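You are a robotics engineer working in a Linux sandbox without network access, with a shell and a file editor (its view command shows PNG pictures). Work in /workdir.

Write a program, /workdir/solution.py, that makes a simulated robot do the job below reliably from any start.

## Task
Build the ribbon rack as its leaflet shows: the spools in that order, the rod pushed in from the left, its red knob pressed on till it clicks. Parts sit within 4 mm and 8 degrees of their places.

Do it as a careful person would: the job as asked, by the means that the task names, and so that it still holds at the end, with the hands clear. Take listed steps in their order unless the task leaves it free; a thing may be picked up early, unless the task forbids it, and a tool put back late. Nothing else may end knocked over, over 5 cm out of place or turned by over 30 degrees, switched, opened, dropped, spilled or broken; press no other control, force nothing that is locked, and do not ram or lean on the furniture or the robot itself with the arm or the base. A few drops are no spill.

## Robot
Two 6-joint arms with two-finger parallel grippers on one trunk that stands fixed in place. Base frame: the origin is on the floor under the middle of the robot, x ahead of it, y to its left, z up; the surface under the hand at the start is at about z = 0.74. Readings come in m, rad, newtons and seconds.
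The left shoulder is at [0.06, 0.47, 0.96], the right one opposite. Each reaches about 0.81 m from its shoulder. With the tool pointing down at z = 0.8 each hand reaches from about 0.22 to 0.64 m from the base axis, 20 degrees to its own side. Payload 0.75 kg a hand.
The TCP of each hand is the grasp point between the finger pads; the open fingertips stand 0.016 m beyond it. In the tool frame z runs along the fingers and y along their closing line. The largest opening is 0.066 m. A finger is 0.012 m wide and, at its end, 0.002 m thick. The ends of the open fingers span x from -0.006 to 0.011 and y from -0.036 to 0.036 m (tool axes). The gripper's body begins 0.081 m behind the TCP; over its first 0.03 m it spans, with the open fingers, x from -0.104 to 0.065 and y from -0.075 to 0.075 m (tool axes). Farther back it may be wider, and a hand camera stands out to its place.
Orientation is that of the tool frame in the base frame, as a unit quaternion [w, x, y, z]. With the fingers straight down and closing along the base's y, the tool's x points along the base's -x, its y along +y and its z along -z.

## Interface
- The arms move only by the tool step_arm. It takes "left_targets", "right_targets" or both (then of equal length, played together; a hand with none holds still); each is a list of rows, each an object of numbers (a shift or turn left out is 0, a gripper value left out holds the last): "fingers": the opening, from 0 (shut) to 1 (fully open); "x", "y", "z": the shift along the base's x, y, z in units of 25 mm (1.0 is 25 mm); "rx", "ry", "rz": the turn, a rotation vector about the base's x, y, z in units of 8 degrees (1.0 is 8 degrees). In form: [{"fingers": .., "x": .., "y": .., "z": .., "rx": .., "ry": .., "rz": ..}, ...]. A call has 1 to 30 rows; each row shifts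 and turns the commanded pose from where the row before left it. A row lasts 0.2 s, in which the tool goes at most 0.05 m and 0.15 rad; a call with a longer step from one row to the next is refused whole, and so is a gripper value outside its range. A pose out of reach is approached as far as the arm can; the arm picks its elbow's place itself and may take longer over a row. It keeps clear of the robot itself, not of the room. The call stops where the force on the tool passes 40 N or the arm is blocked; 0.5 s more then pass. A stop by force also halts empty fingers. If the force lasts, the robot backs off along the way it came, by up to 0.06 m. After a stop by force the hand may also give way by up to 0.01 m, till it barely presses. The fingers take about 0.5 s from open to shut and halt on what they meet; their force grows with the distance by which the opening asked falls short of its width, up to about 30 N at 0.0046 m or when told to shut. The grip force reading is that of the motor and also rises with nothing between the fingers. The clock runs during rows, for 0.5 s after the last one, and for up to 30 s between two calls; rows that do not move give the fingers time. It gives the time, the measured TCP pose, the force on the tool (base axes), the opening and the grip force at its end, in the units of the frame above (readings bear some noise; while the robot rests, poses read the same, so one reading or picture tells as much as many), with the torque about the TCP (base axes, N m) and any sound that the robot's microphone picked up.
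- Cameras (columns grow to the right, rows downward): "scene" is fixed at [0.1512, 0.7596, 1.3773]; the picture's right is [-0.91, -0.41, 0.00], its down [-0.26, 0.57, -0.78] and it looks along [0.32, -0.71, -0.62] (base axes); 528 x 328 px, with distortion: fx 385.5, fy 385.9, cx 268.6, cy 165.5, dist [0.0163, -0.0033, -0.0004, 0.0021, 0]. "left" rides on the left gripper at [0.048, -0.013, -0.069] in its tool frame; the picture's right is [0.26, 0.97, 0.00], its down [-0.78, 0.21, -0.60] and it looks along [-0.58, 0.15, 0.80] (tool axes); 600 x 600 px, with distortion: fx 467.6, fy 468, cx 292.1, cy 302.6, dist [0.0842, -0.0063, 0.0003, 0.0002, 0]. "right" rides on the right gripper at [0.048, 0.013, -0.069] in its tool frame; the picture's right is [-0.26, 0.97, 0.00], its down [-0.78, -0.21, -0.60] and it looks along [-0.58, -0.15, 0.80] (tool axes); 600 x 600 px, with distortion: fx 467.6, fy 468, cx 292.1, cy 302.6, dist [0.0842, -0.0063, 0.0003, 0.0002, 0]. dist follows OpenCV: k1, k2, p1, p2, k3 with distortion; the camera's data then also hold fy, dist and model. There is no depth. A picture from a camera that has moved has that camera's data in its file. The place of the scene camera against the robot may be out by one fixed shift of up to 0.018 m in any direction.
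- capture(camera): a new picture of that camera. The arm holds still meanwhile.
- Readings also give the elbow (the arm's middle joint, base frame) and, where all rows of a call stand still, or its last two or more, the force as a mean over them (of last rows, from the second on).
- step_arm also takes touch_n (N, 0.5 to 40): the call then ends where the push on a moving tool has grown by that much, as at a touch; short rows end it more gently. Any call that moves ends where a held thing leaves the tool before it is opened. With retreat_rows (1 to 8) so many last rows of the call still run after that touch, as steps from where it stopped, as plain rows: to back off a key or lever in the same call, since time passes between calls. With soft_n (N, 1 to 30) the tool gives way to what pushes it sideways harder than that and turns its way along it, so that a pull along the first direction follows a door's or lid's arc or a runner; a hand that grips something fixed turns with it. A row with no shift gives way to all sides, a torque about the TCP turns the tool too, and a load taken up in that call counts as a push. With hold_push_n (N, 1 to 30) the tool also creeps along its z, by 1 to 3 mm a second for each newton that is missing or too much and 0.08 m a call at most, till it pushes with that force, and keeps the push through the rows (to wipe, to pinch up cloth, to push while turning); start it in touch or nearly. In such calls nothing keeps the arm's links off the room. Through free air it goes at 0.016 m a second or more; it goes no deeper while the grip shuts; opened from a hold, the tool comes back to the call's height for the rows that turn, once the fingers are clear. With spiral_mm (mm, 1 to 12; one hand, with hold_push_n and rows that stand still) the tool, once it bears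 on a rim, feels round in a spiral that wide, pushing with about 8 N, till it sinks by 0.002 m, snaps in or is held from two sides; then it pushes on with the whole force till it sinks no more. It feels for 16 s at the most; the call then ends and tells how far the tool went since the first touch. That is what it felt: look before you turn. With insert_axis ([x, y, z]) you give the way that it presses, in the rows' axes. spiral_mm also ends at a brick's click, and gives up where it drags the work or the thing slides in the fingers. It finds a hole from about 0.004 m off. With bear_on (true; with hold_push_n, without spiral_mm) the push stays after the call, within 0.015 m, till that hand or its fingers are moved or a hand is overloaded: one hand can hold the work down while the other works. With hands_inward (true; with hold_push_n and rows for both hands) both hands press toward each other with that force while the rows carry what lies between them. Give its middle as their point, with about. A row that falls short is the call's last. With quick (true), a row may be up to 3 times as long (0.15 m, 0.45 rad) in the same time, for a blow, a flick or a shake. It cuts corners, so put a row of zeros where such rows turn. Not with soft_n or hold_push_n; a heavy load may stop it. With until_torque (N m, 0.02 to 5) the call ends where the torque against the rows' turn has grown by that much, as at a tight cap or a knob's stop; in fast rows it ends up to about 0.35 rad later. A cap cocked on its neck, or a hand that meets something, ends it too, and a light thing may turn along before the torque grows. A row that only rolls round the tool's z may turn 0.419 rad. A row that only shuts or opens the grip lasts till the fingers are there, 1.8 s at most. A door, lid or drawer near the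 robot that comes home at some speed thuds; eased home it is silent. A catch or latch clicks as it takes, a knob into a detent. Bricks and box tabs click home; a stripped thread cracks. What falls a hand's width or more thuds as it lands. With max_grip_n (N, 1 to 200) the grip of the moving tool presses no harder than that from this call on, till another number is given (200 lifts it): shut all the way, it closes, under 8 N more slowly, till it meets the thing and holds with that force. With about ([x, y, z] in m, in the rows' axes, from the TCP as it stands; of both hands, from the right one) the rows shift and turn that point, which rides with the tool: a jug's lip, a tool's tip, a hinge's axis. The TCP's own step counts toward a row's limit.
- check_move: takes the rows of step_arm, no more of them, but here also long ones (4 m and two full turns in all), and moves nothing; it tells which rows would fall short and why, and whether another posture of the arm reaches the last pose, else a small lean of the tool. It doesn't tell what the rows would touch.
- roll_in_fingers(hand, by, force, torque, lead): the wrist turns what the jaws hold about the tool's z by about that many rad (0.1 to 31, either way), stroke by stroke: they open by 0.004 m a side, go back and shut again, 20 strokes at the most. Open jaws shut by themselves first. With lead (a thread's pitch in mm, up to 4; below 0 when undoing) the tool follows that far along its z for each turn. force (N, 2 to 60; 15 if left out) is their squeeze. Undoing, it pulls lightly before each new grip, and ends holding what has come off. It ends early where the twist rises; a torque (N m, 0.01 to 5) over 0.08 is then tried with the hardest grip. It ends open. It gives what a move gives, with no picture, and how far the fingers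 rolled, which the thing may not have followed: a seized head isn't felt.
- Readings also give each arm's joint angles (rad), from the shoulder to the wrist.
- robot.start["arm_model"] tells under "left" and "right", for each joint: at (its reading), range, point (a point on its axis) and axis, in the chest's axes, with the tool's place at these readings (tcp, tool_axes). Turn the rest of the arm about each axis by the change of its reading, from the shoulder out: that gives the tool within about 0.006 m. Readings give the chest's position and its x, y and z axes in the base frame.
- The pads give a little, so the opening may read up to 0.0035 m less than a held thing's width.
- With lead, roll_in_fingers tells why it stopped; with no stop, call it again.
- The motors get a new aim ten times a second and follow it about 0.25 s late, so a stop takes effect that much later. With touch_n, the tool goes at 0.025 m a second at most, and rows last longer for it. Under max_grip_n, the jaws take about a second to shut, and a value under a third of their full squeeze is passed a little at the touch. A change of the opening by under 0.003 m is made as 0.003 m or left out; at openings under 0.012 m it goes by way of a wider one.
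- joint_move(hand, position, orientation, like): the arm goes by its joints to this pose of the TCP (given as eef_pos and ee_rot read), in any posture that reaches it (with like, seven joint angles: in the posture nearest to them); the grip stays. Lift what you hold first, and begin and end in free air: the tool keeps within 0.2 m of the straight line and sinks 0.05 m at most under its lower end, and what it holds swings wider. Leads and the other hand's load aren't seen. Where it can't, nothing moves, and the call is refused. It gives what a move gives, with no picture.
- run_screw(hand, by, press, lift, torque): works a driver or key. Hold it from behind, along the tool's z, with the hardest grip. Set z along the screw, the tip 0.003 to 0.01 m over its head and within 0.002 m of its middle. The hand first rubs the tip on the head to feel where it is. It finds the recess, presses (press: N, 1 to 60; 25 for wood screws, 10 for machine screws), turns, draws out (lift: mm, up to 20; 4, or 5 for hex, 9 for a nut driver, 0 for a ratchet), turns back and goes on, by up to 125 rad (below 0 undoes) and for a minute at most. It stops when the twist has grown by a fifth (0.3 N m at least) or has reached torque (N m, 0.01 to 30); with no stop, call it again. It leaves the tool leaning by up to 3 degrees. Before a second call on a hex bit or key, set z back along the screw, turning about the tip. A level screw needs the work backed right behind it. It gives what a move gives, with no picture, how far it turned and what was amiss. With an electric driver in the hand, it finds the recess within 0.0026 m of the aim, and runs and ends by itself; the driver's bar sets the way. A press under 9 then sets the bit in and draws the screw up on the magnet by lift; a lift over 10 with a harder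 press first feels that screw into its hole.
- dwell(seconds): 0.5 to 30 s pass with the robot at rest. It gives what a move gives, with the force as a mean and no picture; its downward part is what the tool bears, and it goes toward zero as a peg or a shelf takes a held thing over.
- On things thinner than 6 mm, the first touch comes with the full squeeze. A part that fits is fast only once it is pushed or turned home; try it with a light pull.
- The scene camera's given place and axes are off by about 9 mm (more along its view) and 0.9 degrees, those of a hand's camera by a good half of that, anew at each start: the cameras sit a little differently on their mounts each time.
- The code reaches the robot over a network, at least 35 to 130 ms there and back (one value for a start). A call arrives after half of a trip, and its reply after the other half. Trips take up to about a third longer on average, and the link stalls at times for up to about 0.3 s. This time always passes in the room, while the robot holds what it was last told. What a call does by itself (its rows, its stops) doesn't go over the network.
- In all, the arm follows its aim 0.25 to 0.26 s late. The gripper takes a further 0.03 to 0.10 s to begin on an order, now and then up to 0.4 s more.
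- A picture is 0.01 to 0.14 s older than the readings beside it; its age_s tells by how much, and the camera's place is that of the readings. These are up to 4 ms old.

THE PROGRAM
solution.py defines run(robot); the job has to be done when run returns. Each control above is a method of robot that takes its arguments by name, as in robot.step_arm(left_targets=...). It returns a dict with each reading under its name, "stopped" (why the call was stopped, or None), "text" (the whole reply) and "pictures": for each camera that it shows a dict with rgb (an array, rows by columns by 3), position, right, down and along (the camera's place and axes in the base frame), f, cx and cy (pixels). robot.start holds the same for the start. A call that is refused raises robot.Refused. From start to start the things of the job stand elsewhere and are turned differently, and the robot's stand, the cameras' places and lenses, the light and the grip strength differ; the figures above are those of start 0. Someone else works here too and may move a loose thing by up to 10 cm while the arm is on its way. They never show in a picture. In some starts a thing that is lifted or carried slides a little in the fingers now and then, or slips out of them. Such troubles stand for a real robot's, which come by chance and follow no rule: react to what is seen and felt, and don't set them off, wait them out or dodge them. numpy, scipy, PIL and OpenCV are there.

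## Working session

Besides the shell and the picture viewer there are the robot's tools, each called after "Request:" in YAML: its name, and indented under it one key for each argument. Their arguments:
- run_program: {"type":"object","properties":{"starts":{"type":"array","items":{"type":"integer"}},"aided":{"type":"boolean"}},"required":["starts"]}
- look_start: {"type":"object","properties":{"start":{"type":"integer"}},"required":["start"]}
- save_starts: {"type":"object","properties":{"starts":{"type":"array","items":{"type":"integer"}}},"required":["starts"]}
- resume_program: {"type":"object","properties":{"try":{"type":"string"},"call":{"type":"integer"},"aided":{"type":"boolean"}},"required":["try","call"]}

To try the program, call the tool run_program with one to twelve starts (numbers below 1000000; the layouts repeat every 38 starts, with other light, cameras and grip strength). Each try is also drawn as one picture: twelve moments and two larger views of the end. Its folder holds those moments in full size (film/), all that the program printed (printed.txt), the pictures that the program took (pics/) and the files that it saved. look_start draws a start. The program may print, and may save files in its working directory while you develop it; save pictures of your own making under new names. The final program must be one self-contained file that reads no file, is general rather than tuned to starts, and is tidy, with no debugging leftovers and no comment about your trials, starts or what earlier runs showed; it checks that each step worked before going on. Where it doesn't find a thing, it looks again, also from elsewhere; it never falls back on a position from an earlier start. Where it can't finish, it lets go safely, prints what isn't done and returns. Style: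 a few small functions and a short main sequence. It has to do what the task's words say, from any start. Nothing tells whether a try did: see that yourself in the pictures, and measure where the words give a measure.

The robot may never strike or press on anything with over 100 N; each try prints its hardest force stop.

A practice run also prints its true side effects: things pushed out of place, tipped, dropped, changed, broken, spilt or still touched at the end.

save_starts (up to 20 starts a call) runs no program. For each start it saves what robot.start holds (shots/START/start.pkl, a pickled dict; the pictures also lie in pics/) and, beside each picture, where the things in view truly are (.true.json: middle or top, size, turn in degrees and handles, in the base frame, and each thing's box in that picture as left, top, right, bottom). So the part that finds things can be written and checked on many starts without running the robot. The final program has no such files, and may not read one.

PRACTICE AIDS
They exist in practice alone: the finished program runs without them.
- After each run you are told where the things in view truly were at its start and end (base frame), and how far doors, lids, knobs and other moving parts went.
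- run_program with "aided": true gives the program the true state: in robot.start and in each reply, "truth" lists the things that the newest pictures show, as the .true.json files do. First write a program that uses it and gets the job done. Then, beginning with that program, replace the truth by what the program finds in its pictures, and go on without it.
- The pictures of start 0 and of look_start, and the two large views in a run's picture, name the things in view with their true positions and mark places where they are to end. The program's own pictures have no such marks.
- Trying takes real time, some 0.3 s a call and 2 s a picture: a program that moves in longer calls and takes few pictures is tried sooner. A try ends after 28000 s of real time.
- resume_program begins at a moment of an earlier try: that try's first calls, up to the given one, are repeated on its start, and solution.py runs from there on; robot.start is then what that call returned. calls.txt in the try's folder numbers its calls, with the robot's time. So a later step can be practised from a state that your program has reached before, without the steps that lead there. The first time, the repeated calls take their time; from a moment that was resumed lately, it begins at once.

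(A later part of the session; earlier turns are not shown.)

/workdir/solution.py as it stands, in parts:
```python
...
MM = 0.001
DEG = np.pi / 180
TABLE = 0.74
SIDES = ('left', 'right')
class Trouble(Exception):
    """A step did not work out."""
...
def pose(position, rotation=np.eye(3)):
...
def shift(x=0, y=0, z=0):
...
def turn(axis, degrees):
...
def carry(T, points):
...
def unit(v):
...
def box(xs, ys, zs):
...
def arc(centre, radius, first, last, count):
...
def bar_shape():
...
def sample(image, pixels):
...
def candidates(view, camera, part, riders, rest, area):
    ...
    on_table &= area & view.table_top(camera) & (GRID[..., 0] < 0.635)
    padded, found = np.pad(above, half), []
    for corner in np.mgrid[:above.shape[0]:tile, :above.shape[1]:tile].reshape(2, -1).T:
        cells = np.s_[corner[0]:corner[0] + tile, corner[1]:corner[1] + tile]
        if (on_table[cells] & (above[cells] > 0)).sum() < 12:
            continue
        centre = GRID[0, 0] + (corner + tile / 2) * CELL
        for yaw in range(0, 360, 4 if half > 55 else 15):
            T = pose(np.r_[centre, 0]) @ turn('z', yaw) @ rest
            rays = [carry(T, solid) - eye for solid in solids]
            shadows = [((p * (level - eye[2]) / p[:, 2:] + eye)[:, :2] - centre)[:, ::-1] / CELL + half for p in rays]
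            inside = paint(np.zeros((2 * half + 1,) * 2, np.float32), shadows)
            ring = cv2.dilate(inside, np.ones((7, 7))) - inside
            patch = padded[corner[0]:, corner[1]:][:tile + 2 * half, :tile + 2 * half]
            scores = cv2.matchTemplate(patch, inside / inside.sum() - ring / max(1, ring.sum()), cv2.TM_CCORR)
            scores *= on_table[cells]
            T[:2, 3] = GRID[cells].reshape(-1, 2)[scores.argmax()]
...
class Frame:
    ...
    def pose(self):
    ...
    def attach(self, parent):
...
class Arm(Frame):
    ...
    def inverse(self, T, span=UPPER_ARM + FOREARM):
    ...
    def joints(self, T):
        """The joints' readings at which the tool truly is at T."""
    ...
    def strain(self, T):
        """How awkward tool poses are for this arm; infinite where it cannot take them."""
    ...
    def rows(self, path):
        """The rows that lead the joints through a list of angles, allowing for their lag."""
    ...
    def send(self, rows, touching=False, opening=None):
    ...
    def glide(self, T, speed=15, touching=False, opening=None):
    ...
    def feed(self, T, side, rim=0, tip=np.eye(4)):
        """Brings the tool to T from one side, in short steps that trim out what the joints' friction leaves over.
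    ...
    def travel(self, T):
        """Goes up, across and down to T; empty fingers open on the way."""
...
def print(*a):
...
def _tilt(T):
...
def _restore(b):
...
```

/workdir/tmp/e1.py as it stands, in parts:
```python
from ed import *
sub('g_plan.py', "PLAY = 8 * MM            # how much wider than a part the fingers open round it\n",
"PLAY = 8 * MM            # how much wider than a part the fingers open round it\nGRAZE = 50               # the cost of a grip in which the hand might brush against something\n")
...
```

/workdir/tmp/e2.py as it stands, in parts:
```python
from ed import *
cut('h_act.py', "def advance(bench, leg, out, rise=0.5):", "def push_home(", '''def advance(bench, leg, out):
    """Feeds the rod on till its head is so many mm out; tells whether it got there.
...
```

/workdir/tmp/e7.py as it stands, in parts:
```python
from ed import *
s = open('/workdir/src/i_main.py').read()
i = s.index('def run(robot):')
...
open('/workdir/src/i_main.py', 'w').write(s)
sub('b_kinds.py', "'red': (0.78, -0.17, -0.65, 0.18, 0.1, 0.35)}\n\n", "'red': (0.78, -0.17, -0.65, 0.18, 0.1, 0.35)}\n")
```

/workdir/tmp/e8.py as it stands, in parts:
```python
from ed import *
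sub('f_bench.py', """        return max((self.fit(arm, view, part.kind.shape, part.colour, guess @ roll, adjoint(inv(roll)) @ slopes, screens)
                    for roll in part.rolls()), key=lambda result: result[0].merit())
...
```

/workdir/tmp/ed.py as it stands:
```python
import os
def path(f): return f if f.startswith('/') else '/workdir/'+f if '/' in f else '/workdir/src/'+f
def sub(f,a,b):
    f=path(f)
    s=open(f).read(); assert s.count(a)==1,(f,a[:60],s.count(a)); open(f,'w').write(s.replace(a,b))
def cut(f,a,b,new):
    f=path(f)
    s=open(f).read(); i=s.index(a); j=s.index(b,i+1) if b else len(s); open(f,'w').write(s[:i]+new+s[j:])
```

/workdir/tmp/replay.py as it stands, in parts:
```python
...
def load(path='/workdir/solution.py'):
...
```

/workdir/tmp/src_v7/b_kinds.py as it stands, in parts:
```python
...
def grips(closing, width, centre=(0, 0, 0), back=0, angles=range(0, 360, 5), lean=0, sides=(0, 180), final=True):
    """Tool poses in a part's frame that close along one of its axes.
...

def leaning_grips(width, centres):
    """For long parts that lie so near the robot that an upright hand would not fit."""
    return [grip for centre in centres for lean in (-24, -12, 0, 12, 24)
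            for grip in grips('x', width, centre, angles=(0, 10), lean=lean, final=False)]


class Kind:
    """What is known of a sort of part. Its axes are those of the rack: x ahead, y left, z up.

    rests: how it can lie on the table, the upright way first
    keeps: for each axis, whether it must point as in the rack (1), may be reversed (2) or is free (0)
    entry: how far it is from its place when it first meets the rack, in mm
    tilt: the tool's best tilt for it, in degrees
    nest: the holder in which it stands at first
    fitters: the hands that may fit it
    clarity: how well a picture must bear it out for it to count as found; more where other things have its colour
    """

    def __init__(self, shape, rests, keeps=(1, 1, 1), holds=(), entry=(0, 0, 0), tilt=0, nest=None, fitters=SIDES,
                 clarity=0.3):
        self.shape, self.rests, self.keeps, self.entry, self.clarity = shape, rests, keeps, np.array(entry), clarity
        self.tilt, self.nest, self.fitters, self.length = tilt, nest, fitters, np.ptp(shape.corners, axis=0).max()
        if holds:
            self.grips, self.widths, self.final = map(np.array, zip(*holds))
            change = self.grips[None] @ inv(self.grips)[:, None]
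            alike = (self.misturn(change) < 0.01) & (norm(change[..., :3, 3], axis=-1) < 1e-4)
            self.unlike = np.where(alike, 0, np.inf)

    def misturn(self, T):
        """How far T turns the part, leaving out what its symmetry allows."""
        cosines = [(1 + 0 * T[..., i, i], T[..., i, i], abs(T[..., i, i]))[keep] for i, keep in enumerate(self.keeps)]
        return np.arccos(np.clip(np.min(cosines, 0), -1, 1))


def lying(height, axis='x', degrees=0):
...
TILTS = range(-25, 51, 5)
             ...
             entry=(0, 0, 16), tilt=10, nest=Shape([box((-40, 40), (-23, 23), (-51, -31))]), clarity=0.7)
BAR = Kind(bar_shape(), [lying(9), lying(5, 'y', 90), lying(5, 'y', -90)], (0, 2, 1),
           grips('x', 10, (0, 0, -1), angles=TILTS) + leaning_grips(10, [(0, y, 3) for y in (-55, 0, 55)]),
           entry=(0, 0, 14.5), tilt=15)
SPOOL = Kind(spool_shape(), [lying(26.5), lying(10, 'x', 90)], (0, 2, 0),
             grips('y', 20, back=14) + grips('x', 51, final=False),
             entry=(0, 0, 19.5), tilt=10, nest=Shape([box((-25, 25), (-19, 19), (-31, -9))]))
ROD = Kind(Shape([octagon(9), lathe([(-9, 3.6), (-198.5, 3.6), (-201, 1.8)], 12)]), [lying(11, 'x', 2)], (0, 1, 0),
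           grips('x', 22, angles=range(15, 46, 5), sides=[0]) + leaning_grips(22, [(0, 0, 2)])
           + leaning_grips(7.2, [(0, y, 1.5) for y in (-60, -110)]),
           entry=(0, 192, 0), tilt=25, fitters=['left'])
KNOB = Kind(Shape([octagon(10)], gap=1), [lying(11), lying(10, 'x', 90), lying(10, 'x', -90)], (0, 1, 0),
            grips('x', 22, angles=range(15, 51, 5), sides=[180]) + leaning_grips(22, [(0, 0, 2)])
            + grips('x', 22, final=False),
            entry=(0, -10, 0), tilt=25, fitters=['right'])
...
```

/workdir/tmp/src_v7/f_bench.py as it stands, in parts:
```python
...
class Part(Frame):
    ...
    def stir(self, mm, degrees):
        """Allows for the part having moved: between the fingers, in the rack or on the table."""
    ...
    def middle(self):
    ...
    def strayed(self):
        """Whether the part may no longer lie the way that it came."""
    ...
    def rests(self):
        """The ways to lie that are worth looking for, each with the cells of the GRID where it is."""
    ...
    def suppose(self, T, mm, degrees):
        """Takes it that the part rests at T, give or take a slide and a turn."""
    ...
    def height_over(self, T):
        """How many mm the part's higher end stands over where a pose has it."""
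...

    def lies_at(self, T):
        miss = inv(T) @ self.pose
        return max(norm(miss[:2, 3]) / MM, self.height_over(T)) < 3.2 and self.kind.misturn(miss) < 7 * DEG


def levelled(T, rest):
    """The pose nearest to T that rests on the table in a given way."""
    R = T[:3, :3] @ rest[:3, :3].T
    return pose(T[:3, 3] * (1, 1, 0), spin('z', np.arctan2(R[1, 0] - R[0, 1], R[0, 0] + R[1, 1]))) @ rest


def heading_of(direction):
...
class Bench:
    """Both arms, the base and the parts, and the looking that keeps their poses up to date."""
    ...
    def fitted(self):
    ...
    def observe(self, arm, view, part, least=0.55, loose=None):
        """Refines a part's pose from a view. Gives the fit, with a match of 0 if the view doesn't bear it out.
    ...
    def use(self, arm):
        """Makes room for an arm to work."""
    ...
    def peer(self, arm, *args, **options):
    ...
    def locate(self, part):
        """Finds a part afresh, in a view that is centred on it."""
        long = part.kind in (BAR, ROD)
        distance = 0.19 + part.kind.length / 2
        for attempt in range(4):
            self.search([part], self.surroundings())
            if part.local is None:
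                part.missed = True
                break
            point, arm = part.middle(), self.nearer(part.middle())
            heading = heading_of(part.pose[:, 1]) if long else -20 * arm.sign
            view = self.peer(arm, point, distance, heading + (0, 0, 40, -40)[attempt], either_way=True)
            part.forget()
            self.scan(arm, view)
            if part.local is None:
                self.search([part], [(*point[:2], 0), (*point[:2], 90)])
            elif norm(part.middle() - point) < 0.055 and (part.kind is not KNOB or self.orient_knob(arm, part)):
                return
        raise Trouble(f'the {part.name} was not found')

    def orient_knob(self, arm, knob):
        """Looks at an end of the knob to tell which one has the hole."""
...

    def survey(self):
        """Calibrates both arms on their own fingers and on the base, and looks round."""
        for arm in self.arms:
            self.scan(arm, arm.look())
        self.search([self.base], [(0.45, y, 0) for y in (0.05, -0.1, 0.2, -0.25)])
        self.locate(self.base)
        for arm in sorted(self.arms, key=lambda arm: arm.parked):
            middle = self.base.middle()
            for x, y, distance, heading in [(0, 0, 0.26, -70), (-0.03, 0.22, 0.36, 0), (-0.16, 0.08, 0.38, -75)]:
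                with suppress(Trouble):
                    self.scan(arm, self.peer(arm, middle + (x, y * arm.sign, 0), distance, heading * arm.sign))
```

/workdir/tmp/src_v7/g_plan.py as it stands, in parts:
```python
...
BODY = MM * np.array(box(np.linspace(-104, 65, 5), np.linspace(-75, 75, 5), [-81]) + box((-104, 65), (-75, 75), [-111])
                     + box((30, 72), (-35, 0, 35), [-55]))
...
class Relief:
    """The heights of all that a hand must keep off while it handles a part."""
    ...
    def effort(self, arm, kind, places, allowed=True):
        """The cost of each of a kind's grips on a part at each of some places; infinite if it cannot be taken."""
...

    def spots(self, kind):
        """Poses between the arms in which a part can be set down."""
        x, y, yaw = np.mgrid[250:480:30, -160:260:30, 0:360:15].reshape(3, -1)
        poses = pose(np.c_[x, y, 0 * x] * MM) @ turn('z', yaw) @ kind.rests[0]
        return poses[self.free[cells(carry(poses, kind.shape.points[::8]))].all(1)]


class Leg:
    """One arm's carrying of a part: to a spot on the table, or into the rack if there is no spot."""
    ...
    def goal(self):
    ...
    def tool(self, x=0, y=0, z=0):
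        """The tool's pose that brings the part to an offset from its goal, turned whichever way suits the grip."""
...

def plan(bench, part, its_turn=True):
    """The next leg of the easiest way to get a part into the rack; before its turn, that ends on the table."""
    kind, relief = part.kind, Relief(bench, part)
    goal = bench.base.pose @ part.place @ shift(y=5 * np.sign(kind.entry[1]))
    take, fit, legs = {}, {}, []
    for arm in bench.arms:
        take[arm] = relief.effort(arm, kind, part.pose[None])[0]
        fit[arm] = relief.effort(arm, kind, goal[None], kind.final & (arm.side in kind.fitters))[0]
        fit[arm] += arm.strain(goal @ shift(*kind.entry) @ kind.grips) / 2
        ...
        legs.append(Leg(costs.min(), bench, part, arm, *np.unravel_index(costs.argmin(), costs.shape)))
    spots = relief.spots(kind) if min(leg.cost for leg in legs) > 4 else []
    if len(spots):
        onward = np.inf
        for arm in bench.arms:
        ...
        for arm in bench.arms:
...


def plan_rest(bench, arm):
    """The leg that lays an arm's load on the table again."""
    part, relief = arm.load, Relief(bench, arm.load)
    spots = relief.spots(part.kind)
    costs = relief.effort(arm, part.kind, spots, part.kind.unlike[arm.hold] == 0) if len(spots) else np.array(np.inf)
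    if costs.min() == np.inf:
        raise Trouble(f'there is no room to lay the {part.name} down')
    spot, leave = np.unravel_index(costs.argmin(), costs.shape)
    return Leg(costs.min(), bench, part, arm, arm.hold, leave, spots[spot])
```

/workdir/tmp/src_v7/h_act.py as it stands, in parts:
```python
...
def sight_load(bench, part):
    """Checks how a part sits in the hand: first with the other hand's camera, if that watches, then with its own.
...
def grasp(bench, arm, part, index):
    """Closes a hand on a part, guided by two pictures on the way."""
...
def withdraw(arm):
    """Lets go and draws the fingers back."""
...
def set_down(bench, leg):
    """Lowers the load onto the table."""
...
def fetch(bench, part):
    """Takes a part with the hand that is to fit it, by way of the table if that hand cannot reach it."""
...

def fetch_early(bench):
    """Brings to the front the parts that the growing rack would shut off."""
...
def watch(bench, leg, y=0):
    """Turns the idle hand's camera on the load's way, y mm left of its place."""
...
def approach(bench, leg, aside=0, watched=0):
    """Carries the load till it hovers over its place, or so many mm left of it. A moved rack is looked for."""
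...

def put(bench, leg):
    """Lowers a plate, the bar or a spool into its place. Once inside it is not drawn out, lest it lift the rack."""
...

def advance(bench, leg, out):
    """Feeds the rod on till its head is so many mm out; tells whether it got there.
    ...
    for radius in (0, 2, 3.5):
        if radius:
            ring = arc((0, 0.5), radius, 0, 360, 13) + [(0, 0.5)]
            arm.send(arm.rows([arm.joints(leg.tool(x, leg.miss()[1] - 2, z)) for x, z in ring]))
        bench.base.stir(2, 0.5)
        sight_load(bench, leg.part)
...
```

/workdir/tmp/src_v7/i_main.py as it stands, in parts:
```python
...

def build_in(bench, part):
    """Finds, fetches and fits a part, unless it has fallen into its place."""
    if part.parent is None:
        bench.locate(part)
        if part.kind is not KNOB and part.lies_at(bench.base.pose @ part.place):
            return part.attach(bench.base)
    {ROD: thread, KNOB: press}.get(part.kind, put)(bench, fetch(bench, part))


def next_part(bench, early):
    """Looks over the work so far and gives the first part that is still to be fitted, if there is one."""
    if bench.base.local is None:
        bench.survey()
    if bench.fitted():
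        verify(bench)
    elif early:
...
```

View /workdir/tmp/a.png

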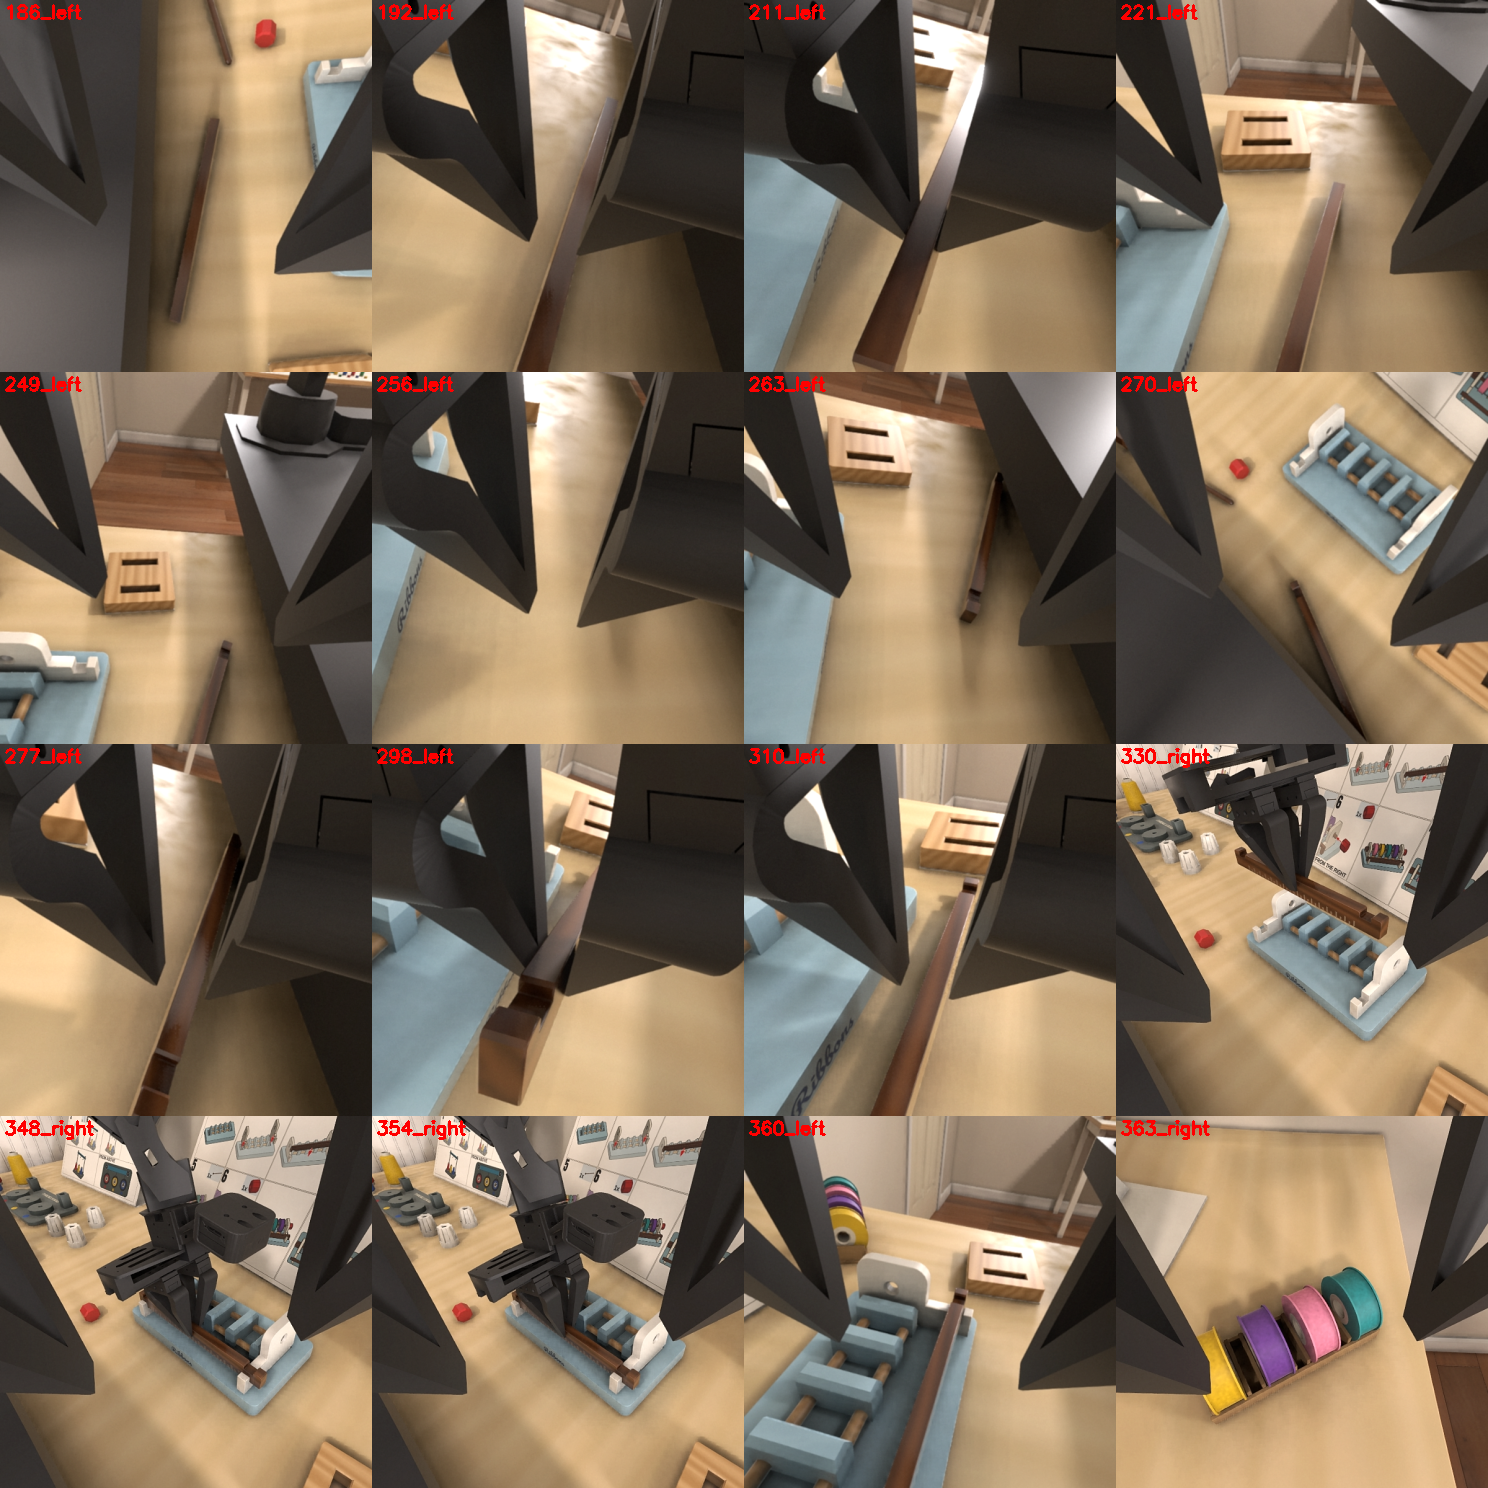

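```bash
cd /workdir/tmp; cat > e30.py <<'E'
from ed import *
# ---- A: seating
sub('b_kinds.py','''    entry: how far it is from its place when it first meets the rack, in mm
''','''    entry: how far it is from its place when it first meets the rack, in mm
    slack: how high it may seem to stand when it is seated, in mm
''')
cut('b_kinds.py','    def __init__(self, shape, rests','        if holds:','''    def __init__(self, shape, rests, keeps=(1, 1, 1), holds=(), entry=(0, 0, 0), slack=3.2, tilt=0, nest=None,
                 fitters=SIDES, clarity=0.3):
        self.shape, self.rests, self.keeps, self.entry, self.slack = shape, rests, keeps, np.array(entry), slack
        self.tilt, self.nest, self.fitters, self.clarity = tilt, nest, fitters, clarity
        self.length = np.ptp(shape.corners, axis=0).max()
''')
cut('f_bench.py','    def lies_at(self, T):','\n\ndef levelled','''    def lies_at(self, T, aside=3.2, high=None):
        miss = inv(T) @ self.pose
        return (norm(miss[:2, 3]) < aside * MM and self.height_over(T) < (high or self.kind.slack)
                and self.kind.misturn(miss) < 7 * DEG)
''')
cut('h_act.py','def put(bench, leg):','def advance','''def wiggle(leg, axis, radius):
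    """Moves the load round in a circle while it keeps pushing along an axis of the rack."""
    if radius:
        ring = np.insert(arc((0, 0), radius, 0, 360, 13) + [(0, 0)], axis, leg.miss()[axis] - 2, 1)
        leg.arm.send(leg.arm.rows([leg.arm.joints(leg.tool(*point)) for point in ring]))


def sink(bench, leg):
    """Lowers the load into its place, wiggling it where it is held up inside; tells whether it got past the rim."""
    arm, part, rim = leg.arm, leg.part, leg.part.kind.entry[2]
    for radius in (0, 2.5, 4):
        wiggle(leg, 2, radius)
        arm.feed(leg.tool(z=-2), leg.goal()[:3, 2], rim + 2, part.local)
        sight_load(bench, part)
        height = part.height_over(leg.goal())
        print('   down', leg.miss().round(1), round(height, 1))
        if not part.kind.slack < height < rim - 4:
            break
    return height < rim - 4


def put(bench, leg):
    """Sets a plate, the bar or a spool into its place. Once inside it is not drawn out, lest it lift the rack."""
    arm, part, rim = leg.arm, leg.part, leg.part.kind.entry[2]
    approach(bench, leg)
    for _ in range(5):
        arm.glide(leg.tool(z=rim + 14), speed=10)
        sight_load(bench, part)
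        if sink(bench, leg):
            return leave(bench, part)
        print('on rim', part.name, leg.miss().round(1))
    arm.glide(leg.tool(z=rim + 14), speed=10)
    raise Trouble(f'the {part.name} does not go into its place')


def reseat(bench, leg):
    """Takes hold of a part that has been left standing high in its place, and works it down."""
    bench.use(leg.arm)
    grasp(bench, leg.arm, leg.part, leg.take)
    watch(bench, leg)
    sight_load(bench, leg.part)
    sink(bench, leg)
    leave(bench, leg.part)


''')
sub('h_act.py','''        if radius:
            ring = arc((0, 0.5), radius, 0, 360, 13) + [(0, 0.5)]
            arm.send(arm.rows([arm.joints(leg.tool(x, leg.miss()[1] - 2, z)) for x, z in ring]))
''','''        wiggle(leg, 1, radius)
''')
cut('i_main.py','def build_in(bench, part):','def next_part','''def build_in(bench, part):
    """Finds, fetches and fits a part. One that has fallen into its place, or stands high in it, stays there."""
    if part.parent is None:
        bench.locate(part)
        if part.kind is not KNOB and part.lies_at(bench.base.pose @ part.place):
            return part.attach(bench.base)
    rim = part.kind.entry[2]
    if rim and part.lies_at(bench.base.pose @ part.place, aside=5, high=rim - 4):
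        return reseat(bench, plan(bench, part, by_table=False))
    while part.kind is BAR and part.pose[2, 2] < 0.7:
        roll_over(bench, part)
    {ROD: thread, KNOB: press}.get(part.kind, put)(bench, fetch(bench, part))


''')
sub('g_plan.py','def plan(bench, part, its_turn=True):','def plan(bench, part, its_turn=True, by_table=True):')
sub('g_plan.py','relief.spots(kind) if min(leg.cost for leg in legs) > 4 else []','relief.spots(kind, kind.rests[0]) if by_table and min(leg.cost for leg in legs) > 4 else []')
# ---- B: fallen bar
sub('g_plan.py','def spots(self, kind):','def spots(self, kind, rest):')
sub('g_plan.py',"turn('z', yaw) @ kind.rests[0]","turn('z', yaw) @ rest")
cut('g_plan.py','def plan_rest(bench, arm):',None,'''def plan_rest(bench, arm):
    """The leg that lays an arm's load on the table again, upright if the grip allows it."""
    part, relief = arm.load, Relief(bench, arm.load)
    for rest in part.kind.rests:
        spots = relief.spots(part.kind, rest)
        costs = relief.effort(arm, part.kind, spots, part.kind.unlike[arm.hold] == 0) if len(spots) else [np.inf]
        if np.min(costs) < np.inf:
            spot, leave = np.unravel_index(costs.argmin(), costs.shape)
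            return Leg(costs.min(), bench, part, arm, arm.hold, leave, spots[spot])
    raise Trouble(f'there is no room to lay the {part.name} down')


def plan_pass(bench, bar):
    """The leg that holds out a fallen bar, and the grip by which the other hand takes it a quarter turn on."""
    relief, holds, plans = Relief(bench, bar), BAR.grips, []
    spots = (shift(400, 0, 930) @ turn('z', [[-90], [90]]) @ turn('y', range(0, 360, 15))).reshape(-1, 4, 4)
    tools, face, along = spots[:, None] @ holds, np.rint(holds[:, 2, 2]), holds[:, 1, 3]
    pairs = (face[:, None] == face + 1) & (abs(along[:, None] - along) > 0.09) & (abs(holds[:, :3, 1]).max(1) > 0.999)
    for giver, taker in (bench.arms, bench.arms[::-1]):
        give, take = (arm.strain(tools) + 100 * (1 + tools[..., :3, 2] @ unit(np.array([0, arm.sign, 1])))
                      for arm in (giver, taker))
        give += relief.effort(giver, BAR, bar.pose[None])
        costs = np.where(pairs, give[..., None] + take[:, None], np.inf)
        spot, hold, grip = np.unravel_index(costs.argmin(), costs.shape)
        plans.append((Leg(costs.min(), bench, bar, giver, hold, hold, spots[spot]), taker, grip))
    best = min(plans, key=lambda plan: plan[0].cost)
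    if best[0].cost == np.inf:
        raise Trouble('no hand can get at the fallen bar')
    return best
''')
sub('h_act.py','def fetch_early(bench):','''def roll_over(bench, bar):
    """Turns a fallen bar by a quarter toward upright: one hand passes it to the other, which lays it down."""
    leg, taker, grip = plan_pass(bench, bar)
    pick_up(bench, leg)
    leg.arm.travel(leg.tool())
    grasp(bench, taker, bar, grip)
    withdraw(leg.arm)
    bench.use(taker)
    set_down(bench, plan_rest(bench, taker))


def fetch_early(bench):''')
cut('b_kinds.py','def leaning_grips','class Kind','''def leaning_grips(width, centres, roll=0):
    """For long parts that lie so near the robot that an upright hand would not fit, rolled by so many degrees."""
    return [(turn('y', roll) @ grip, *more) for centre in centres for lean in (-24, -12, 0, 12, 24)
            for grip, *more in grips('x', width, centre, angles=(0, 10), lean=lean, final=False)]


''')
cut('b_kinds.py','BAR = Kind','SPOOL = Kind','''BAR = Kind(bar_shape(), [lying(9), lying(5, 'y', 90), lying(5, 'y', -90)], (0, 2, 1),
           grips('x', 10, (0, 0, -1), angles=TILTS) + leaning_grips(10, [(0, y, 3) for y in (-55, 0, 55)])
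           + [grip for roll, width, z in [(90, 18, 1), (180, 10, 3), (270, 18, 1)]
              for grip in leaning_grips(width, [(0, y, z) for y in (-55, 55)], roll)],
           entry=(0, 0, 14.5), slack=2, tilt=15)
''')
sub('f_bench.py','''            elif norm(part.middle() - point) < 0.055 and (part.kind is not KNOB or self.orient_knob(arm, part)):
                return
''','''            elif norm(part.middle() - point) < 0.055:
                orient = {KNOB: self.orient_knob, BAR: part.strayed() and self.orient_bar}.get(part.kind)
                if not orient or orient(arm, part):
                    return
''')
sub('f_bench.py','    def survey(self):','''    def orient_bar(self, arm, bar):
        """Looks at the bar from the side to tell which of its outlines the notches break."""
        view = self.peer(arm, bar.middle(), 0.26, heading_of(bar.pose[:, 1]) + 90, tilt=10, either_way=True)
        bar.stir(3, 2)
        if not self.observe(arm, view, bar, loose=bar).match:
            return False
        T = inv(arm.camera.pose) @ bar.pose
        x, _, z = inv(T)[:3, 3]
        breaks = np.zeros(2)
        for face, side in enumerate((-1, 1)):
            for end in (-1, 1):
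                strip = box([-5 * side * np.sign(x * z)], end * np.array([72, 75, 83, 87, 95, 97]), [7 * side])
                pixels = view.pixels(carry(T, np.array(strip) * MM))
                before, notch, after = sample(view.log, pixels).reshape(3, 2, 3).mean(1)
                breaks[face] += min(norm(notch - before), norm(notch - after)) * sample(view.valid, pixels).min()
        print('   notches', breaks, round(x / np.hypot(x, z), 2), bar.pose[2, 2].round(2))
        if breaks[1] > breaks[0]:
            bar.suppose(bar.pose @ turn('y', 180), 3, 2)
        return abs(x) > 0.4 * abs(z) and breaks.max() > 2 * breaks.min()

    def survey(self):''')
E
python3 e30.py; cd ..; cat > tmp/main_bar.py <<'E'


# ---- dev: the bar is dropped with a random roll; the try ends once it is in the rack
LIMIT = 1100
_pick0, _D = pick_up, {}


def pick_up(bench, leg):
    _pick0(bench, leg)
    arm, part = leg.arm, leg.part
    if part.kind is BAR and not _D and len(bench.fitted()) == 2:
        rng = _D['rng'] = np.random.default_rng(int(bench.robot.start['pictures']['left']['rgb'].astype(np.int64).sum()))
        for _ in range(200):
            roll = rng.uniform(35, 75) * rng.choice([-1, 1])
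            T = shift(rng.uniform(0, 40), 0, rng.uniform(45, 90)) @ part.pose @ turn('y', roll) @ inv(part.local)
            low = carry(T, BODY)
            if np.isfinite(arm.strain(T)) and low[:, 2].min() > TABLE + 0.06 and (low[low[:, 0] < 0.19, 2] > 0.87).all() and T[0, 3] - 0.2 * T[0, 2] > 0.24:
                arm.glide(shift(z=60) @ arm.pose)
                arm.glide(T)
                break
        print('DROP bar at', (part.middle() * 1e3).round(), 'roll', round(roll))
        arm.send([{}, {}], True, 0.03)
        arm.send([{}], True, 0)
        raise Trouble('emulated drop')


_build0 = build_in


def build_in(bench, part):
    if part.kind is SPOOL:
        raise SystemExit('bar done')
    return _build0(bench, part)
E
./mk.sh tmp/main_bar.py; cat > tmp/t_pass.py <<'E'
import sys,pickle,glob,types
sys.path.insert(0,'/workdir')
import importlib.util,numpy as np,cv2
spec=importlib.util.spec_from_file_location('s','/workdir/solution.py');S=importlib.util.module_from_spec(spec);spec.loader.exec_module(S)
for run in sorted(glob.glob('/workdir/runs/033_*')):
    n=[l for l in open(run+'/log.txt') if '== locate' in l and 'measuring bar' in l][-1].split('#')[1].split()[0]
    S.RESUME=f'{run}/ck_{int(n):03d}.pkl'
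    st=pickle.load(open(S.RESUME,'rb'))['start']
    r=types.SimpleNamespace(start={**st,'pictures':{c:{**p,'rgb':cv2.imdecode(p['rgb'],1)} for c,p in st['pictures'].items()}})
    b=S.Bench(r);S._restore(b);bar=b.parts[2]
    if bar.local is None: continue
    T0=bar.pose
    for roll,dz in((90,-4),(180,0),(270,-4)):
        bar.suppose(S.shift(z=dz)@T0@S.turn('y',roll),1,1)
        try:
            leg,taker,grip=S.plan_pass(b,bar)
            A,B=leg.spot@S.BAR.grips[leg.take],leg.spot@S.BAR.grips[grip]
            print(run[-4:],roll,leg.arm.side,round(leg.cost,1),S._tilt(bar.pose@S.BAR.grips[leg.take]),'|',S._tilt(A),leg.arm.inverse(A)[3:].round(1),'|',S._tilt(B),taker.inverse(B)[3:].round(1))
        except S.Trouble as t: print(run[-4:],roll,t,bar.middle().round(3))
E
python3 tmp/t_pass.py
```

```text
1947 solution.py
2052 90 right 0.7 tcp [388.  -4. 758.] yaw -69 tilt 0 lean -0 | tcp [460.  -9. 939.] yaw -0 tilt 0 lean 45 [0.8 0.9 0.3] | tcp [350.  11. 941.] yaw 0 tilt 0 lean -45 [-0.9  0.7 -0.2]
2052 180 left 0.4 tcp [348.  99. 764.] yaw -69 tilt 0 lean -0 | tcp [350.  11. 941.] yaw 0 tilt 0 lean -45 [-0.9  0.7 -0.2] | tcp [460.  -9. 939.] yaw -0 tilt 0 lean 45 [0.8 0.9 0.3]
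2052 270 left 0.4 tcp [348.  99. 758.] yaw -69 tilt 0 lean -0 | tcp [350.   9. 939.] yaw 0 tilt 0 lean -45 [-0.9  0.7 -0.2] | tcp [460. -11. 941.] yaw -0 tilt 0 lean 45 [0.8 0.9 0.3]
2054 90 right 0.5 tcp [311. -42. 758.] yaw -58 tilt -0 lean 0 | tcp [460.  -9. 939.] yaw -0 tilt 0 lean 45 [0.8 0.9 0.3] | tcp [350.  11. 941.] yaw 0 tilt 0 lean -45 [-0.9  0.7 -0.2]
2054 180 right 0.4 tcp [306. -34. 764.] yaw 122 tilt 0 lean -0 | tcp [350. -11. 941.] yaw -0 tilt 0 lean 45 [0.9 0.7 0.2] | tcp [460.   9. 939.] yaw 0 tilt 0 lean -45 [-0.8  0.9 -0.3]
2054 270 right 0.4 tcp [306. -34. 758.] yaw 122 tilt 0 lean -0 | tcp [350.  -9. 939.] yaw -0 tilt 0 lean 45 [0.9 0.7 0.2] | tcp [460.  11. 941.] yaw 0 tilt 0 lean -45 [-0.8  0.9 -0.3]
2055 90 right 2.9 tcp [ 288. -134.  758.] yaw -91 tilt -0 lean 0 | tcp [460.  -9. 939.] yaw -0 tilt 0 lean 45 [0.8 0.9 0.3] | tcp [350.  11. 941.] yaw 0 tilt 0 lean -45 [-0.9  0.7 -0.2]
2055 180 left 2.0 tcp [289. -22. 765.] yaw -91 tilt 10 lean 0 | tcp [347.  11. 941.] yaw 7 tilt 7 lean -45 [-0.8  0.4 -0.3] | tcp [460.  -9. 939.] yaw -0 tilt 0 lean 45 [0.8 0.9 0.3]
2055 270 right 2.4 tcp [290. -14. 758.] yaw 89 tilt 0 lean -0 | tcp [460.  -9. 939.] yaw -0 tilt 0 lean 45 [0.8 0.9 0.3] | tcp [350.  11. 941.] yaw 0 tilt 0 lean -45 [-0.9  0.7 -0.2]
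2060 90 right 0.5 tcp [ 296. -197.  758.] yaw -67 tilt -0 lean -0 | tcp [460.  -9. 939.] yaw -0 tilt 0 lean 45 [0.8 0.9 0.3] | tcp [350.  11. 941.] yaw 0 tilt 0 lean -45 [-0.9  0.7 -0.2]
2060 180 right 0.5 tcp [ 296. -197.  764.] yaw -67 tilt -0 lean -0 | tcp [460. -11. 941.] yaw -0 tilt 0 lean 45 [0.8 0.9 0.3] | tcp [350.   9. 939.] yaw 0 tilt 0 lean -45 [-0.9  0.7 -0.2]
2060 270 right 1.9 tcp [ 293. -191.  758.] yaw 113 tilt 10 lean 0 | tcp [347. -10. 940.] yaw -7 tilt 7 lean 45 [0.8 0.4 0.3] | tcp [460.  11. 941.] yaw 0 tilt 0 lean -45 [-0.8  0.9 -0.3]
2062 90 right 0.6 tcp [405. -91. 758.] yaw -85 tilt -0 lean 0 | tcp [460.  -9. 939.] yaw -0 tilt 0 lean 45 [0.8 0.9 0.3] | tcp [350.  11. 941.] yaw 0 tilt 0 lean -45 [-0.9  0.7 -0.2]
2062 180 right 0.4 tcp [404. -82. 764.] yaw 95 tilt 0 lean -0 | tcp [350. -11. 941.] yaw -0 tilt 0 lean 45 [0.9 0.7 0.2] | tcp [460.   9. 939.] yaw 0 tilt 0 lean -45 [-0.8  0.9 -0.3]
2062 270 left 0.4 tcp [395.  18. 758.] yaw -85 tilt -0 lean 0 | tcp [350.   9. 939.] yaw 0 tilt 0 lean -45 [-0.9  0.7 -0.2] | tcp [460. -11. 941.] yaw -0 tilt 0 lean 45 [0.8 0.9 0.3]
2067 90 left 0.4 tcp [309. 114. 758.] yaw -114 tilt 0 lean 0 | tcp [350.   9. 939.] yaw 0 tilt 0 lean -45 [-0.9  0.7 -0.2] | tcp [460. -11. 941.] yaw -0 tilt 0 lean 45 [0.8 0.9 0.3]
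2067 180 left 0.4 tcp [309. 114. 764.] yaw -114 tilt 0 lean 0 | tcp [350.  11. 941.] yaw 0 tilt 0 lean -45 [-0.9  0.7 -0.2] | tcp [460.  -9. 939.] yaw -0 tilt 0 lean 45 [0.8 0.9 0.3]
2067 270 left 0.5 tcp [313. 122. 758.] yaw 66 tilt -0 lean -0 | tcp [460.   9. 939.] yaw 0 tilt 0 lean -45 [-0.8  0.9 -0.3] | tcp [350. -11. 941.] yaw -0 tilt 0 lean 45 [0.9 0.7 0.2]
2069 90 right 0.4 tcp [ 350. -106.  758.] yaw 70 tilt 0 lean -0 | tcp [350.  -9. 939.] yaw -0 tilt 0 lean 45 [0.9 0.7 0.2] | tcp [460.  11. 941.] yaw 0 tilt 0 lean -45 [-0.8  0.9 -0.3]
2069 180 right 0.4 tcp [ 350. -106.  764.] yaw 70 tilt 0 lean -0 | tcp [350. -11. 941.] yaw -0 tilt 0 lean 45 [0.9 0.7 0.2] | tcp [460.   9. 939.] yaw 0 tilt 0 lean -45 [-0.8  0.9 -0.3]
2069 270 left 0.9 tcp [388.  -3. 758.] yaw 70 tilt 0 lean -0 | tcp [460.   9. 939.] yaw 0 tilt 0 lean -45 [-0.8  0.9 -0.3] | tcp [350. -11. 941.] yaw -0 tilt 0 lean 45 [0.9 0.7 0.2]
2073 90 right 0.9 tcp [302.  56. 758.] yaw 59 tilt 0 lean -0 | tcp [460.  -9. 939.] yaw -0 tilt 0 lean 45 [0.8 0.9 0.3] | tcp [350.  11. 941.] yaw 0 tilt 0 lean -45 [-0.9  0.7 -0.2]
2073 180 left 0.5 tcp [302.  56. 764.] yaw 59 tilt 0 lean -0 | tcp [460.  11. 941.] yaw 0 tilt 0 lean -45 [-0.8  0.9 -0.3] | tcp [350.  -9. 939.] yaw -0 tilt 0 lean 45 [0.9 0.7 0.2]
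2073 270 left 0.5 tcp [302.  56. 758.] yaw 59 tilt 0 lean -0 | tcp [460.   9. 939.] yaw 0 tilt 0 lean -45 [-0.8  0.9 -0.3] | tcp [350. -11. 941.] yaw -0 tilt 0 lean 45 [0.9 0.7 0.2]
2081 90 right 0.4 tcp [324.  19. 758.] yaw 53 tilt -0 lean -0 | tcp [460.  -9. 939.] yaw -0 tilt 0 lean 45 [0.8 0.9 0.3] | tcp [350.  11. 941.] yaw 0 tilt 0 lean -45 [-0.9  0.7 -0.2]
2081 180 right 0.4 tcp [324.  19. 764.] yaw 53 tilt -0 lean -0 | tcp [460. -11. 941.] yaw -0 tilt 0 lean 45 [0.8 0.9 0.3] | tcp [350.   9. 939.] yaw 0 tilt 0 lean -45 [-0.9  0.7 -0.2]
2081 270 left 0.5 tcp [324.  19. 758.] yaw 53 tilt -0 lean -0 | tcp [460.   9. 939.] yaw 0 tilt 0 lean -45 [-0.8  0.9 -0.3] | tcp [350. -11. 941.] yaw -0 tilt 0 lean 45 [0.9 0.7 0.2]
2090 90 right 0.7 tcp [388.  -3. 758.] yaw -68 tilt 0 lean -0 | tcp [460.  -9. 939.] yaw -0 tilt 0 lean 45 [0.8 0.9 0.3] | tcp [350.  11. 941.] yaw 0 tilt 0 lean -45 [-0.9  0.7 -0.2]
2090 180 left 0.4 tcp [347.  99. 764.] yaw -68 tilt 0 lean -0 | tcp [350.  11. 941.] yaw 0 tilt 0 lean -45 [-0.9  0.7 -0.2] | tcp [460.  -9. 939.] yaw -0 tilt 0 lean 45 [0.8 0.9 0.3]
2090 270 left 0.4 tcp [347.  99. 758.] yaw -68 tilt 0 lean -0 | tcp [350.   9. 939.] yaw 0 tilt 0 lean -45 [-0.9  0.7 -0.2] | tcp [460. -11. 941.] yaw -0 tilt 0 lean 45 [0.8 0.9 0.3]
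2092 90 right 0.5 tcp [312. -44. 758.] yaw -59 tilt -0 lean 0 | tcp [460.  -9. 939.] yaw -0 tilt 0 lean 45 [0.8 0.9 0.3] | tcp [350.  11. 941.] yaw 0 tilt 0 lean -45 [-0.9  0.7 -0.2]
2092 180 right 0.4 tcp [308. -36. 764.] yaw 121 tilt 0 lean -0 | tcp [350. -11. 941.] yaw -0 tilt 0 lean 45 [0.9 0.7 0.2] | tcp [460.   9. 939.] yaw 0 tilt 0 lean -45 [-0.8  0.9 -0.3]
2092 270 right 0.4 tcp [308. -36. 758.] yaw 121 tilt 0 lean -0 | tcp [350.  -9. 939.] yaw -0 tilt 0 lean 45 [0.9 0.7 0.2] | tcp [460.  11. 941.] yaw 0 tilt 0 lean -45 [-0.8  0.9 -0.3]
2105 90 left 0.4 tcp [308. 114. 758.] yaw -114 tilt 0 lean 0 | tcp [350.   9. 939.] yaw 0 tilt 0 lean -45 [-0.9  0.7 -0.2] | tcp [460. -11. 941.] yaw -0 tilt 0 lean 45 [0.8 0.9 0.3]
2105 180 left 0.4 tcp [308. 114. 764.] yaw -114 tilt 0 lean 0 | tcp [350.  11. 941.] yaw 0 tilt 0 lean -45 [-0.9  0.7 -0.2] | tcp [460.  -9. 939.] yaw -0 tilt 0 lean 45 [0.8 0.9 0.3]
2105 270 left 0.5 tcp [311. 122. 758.] yaw 66 tilt -0 lean -0 | tcp [460.   9. 939.] yaw 0 tilt 0 lean -45 [-0.8  0.9 -0.3] | tcp [350. -11. 941.] yaw -0 tilt 0 lean 45 [0.9 0.7 0.2]
```

```bash
cd /workdir/tmp; python3 - <<'E'
from ed import *
sub('b_kinds.py',"[lying(9), lying(5, 'y', 90), lying(5, 'y', -90)]","[lying(9), lying(5, 'y', 90), lying(9, 'y', 180)]")
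E
cd ..; ./mk.sh tmp/main_bar.py
```

```text
1947 solution.py
```

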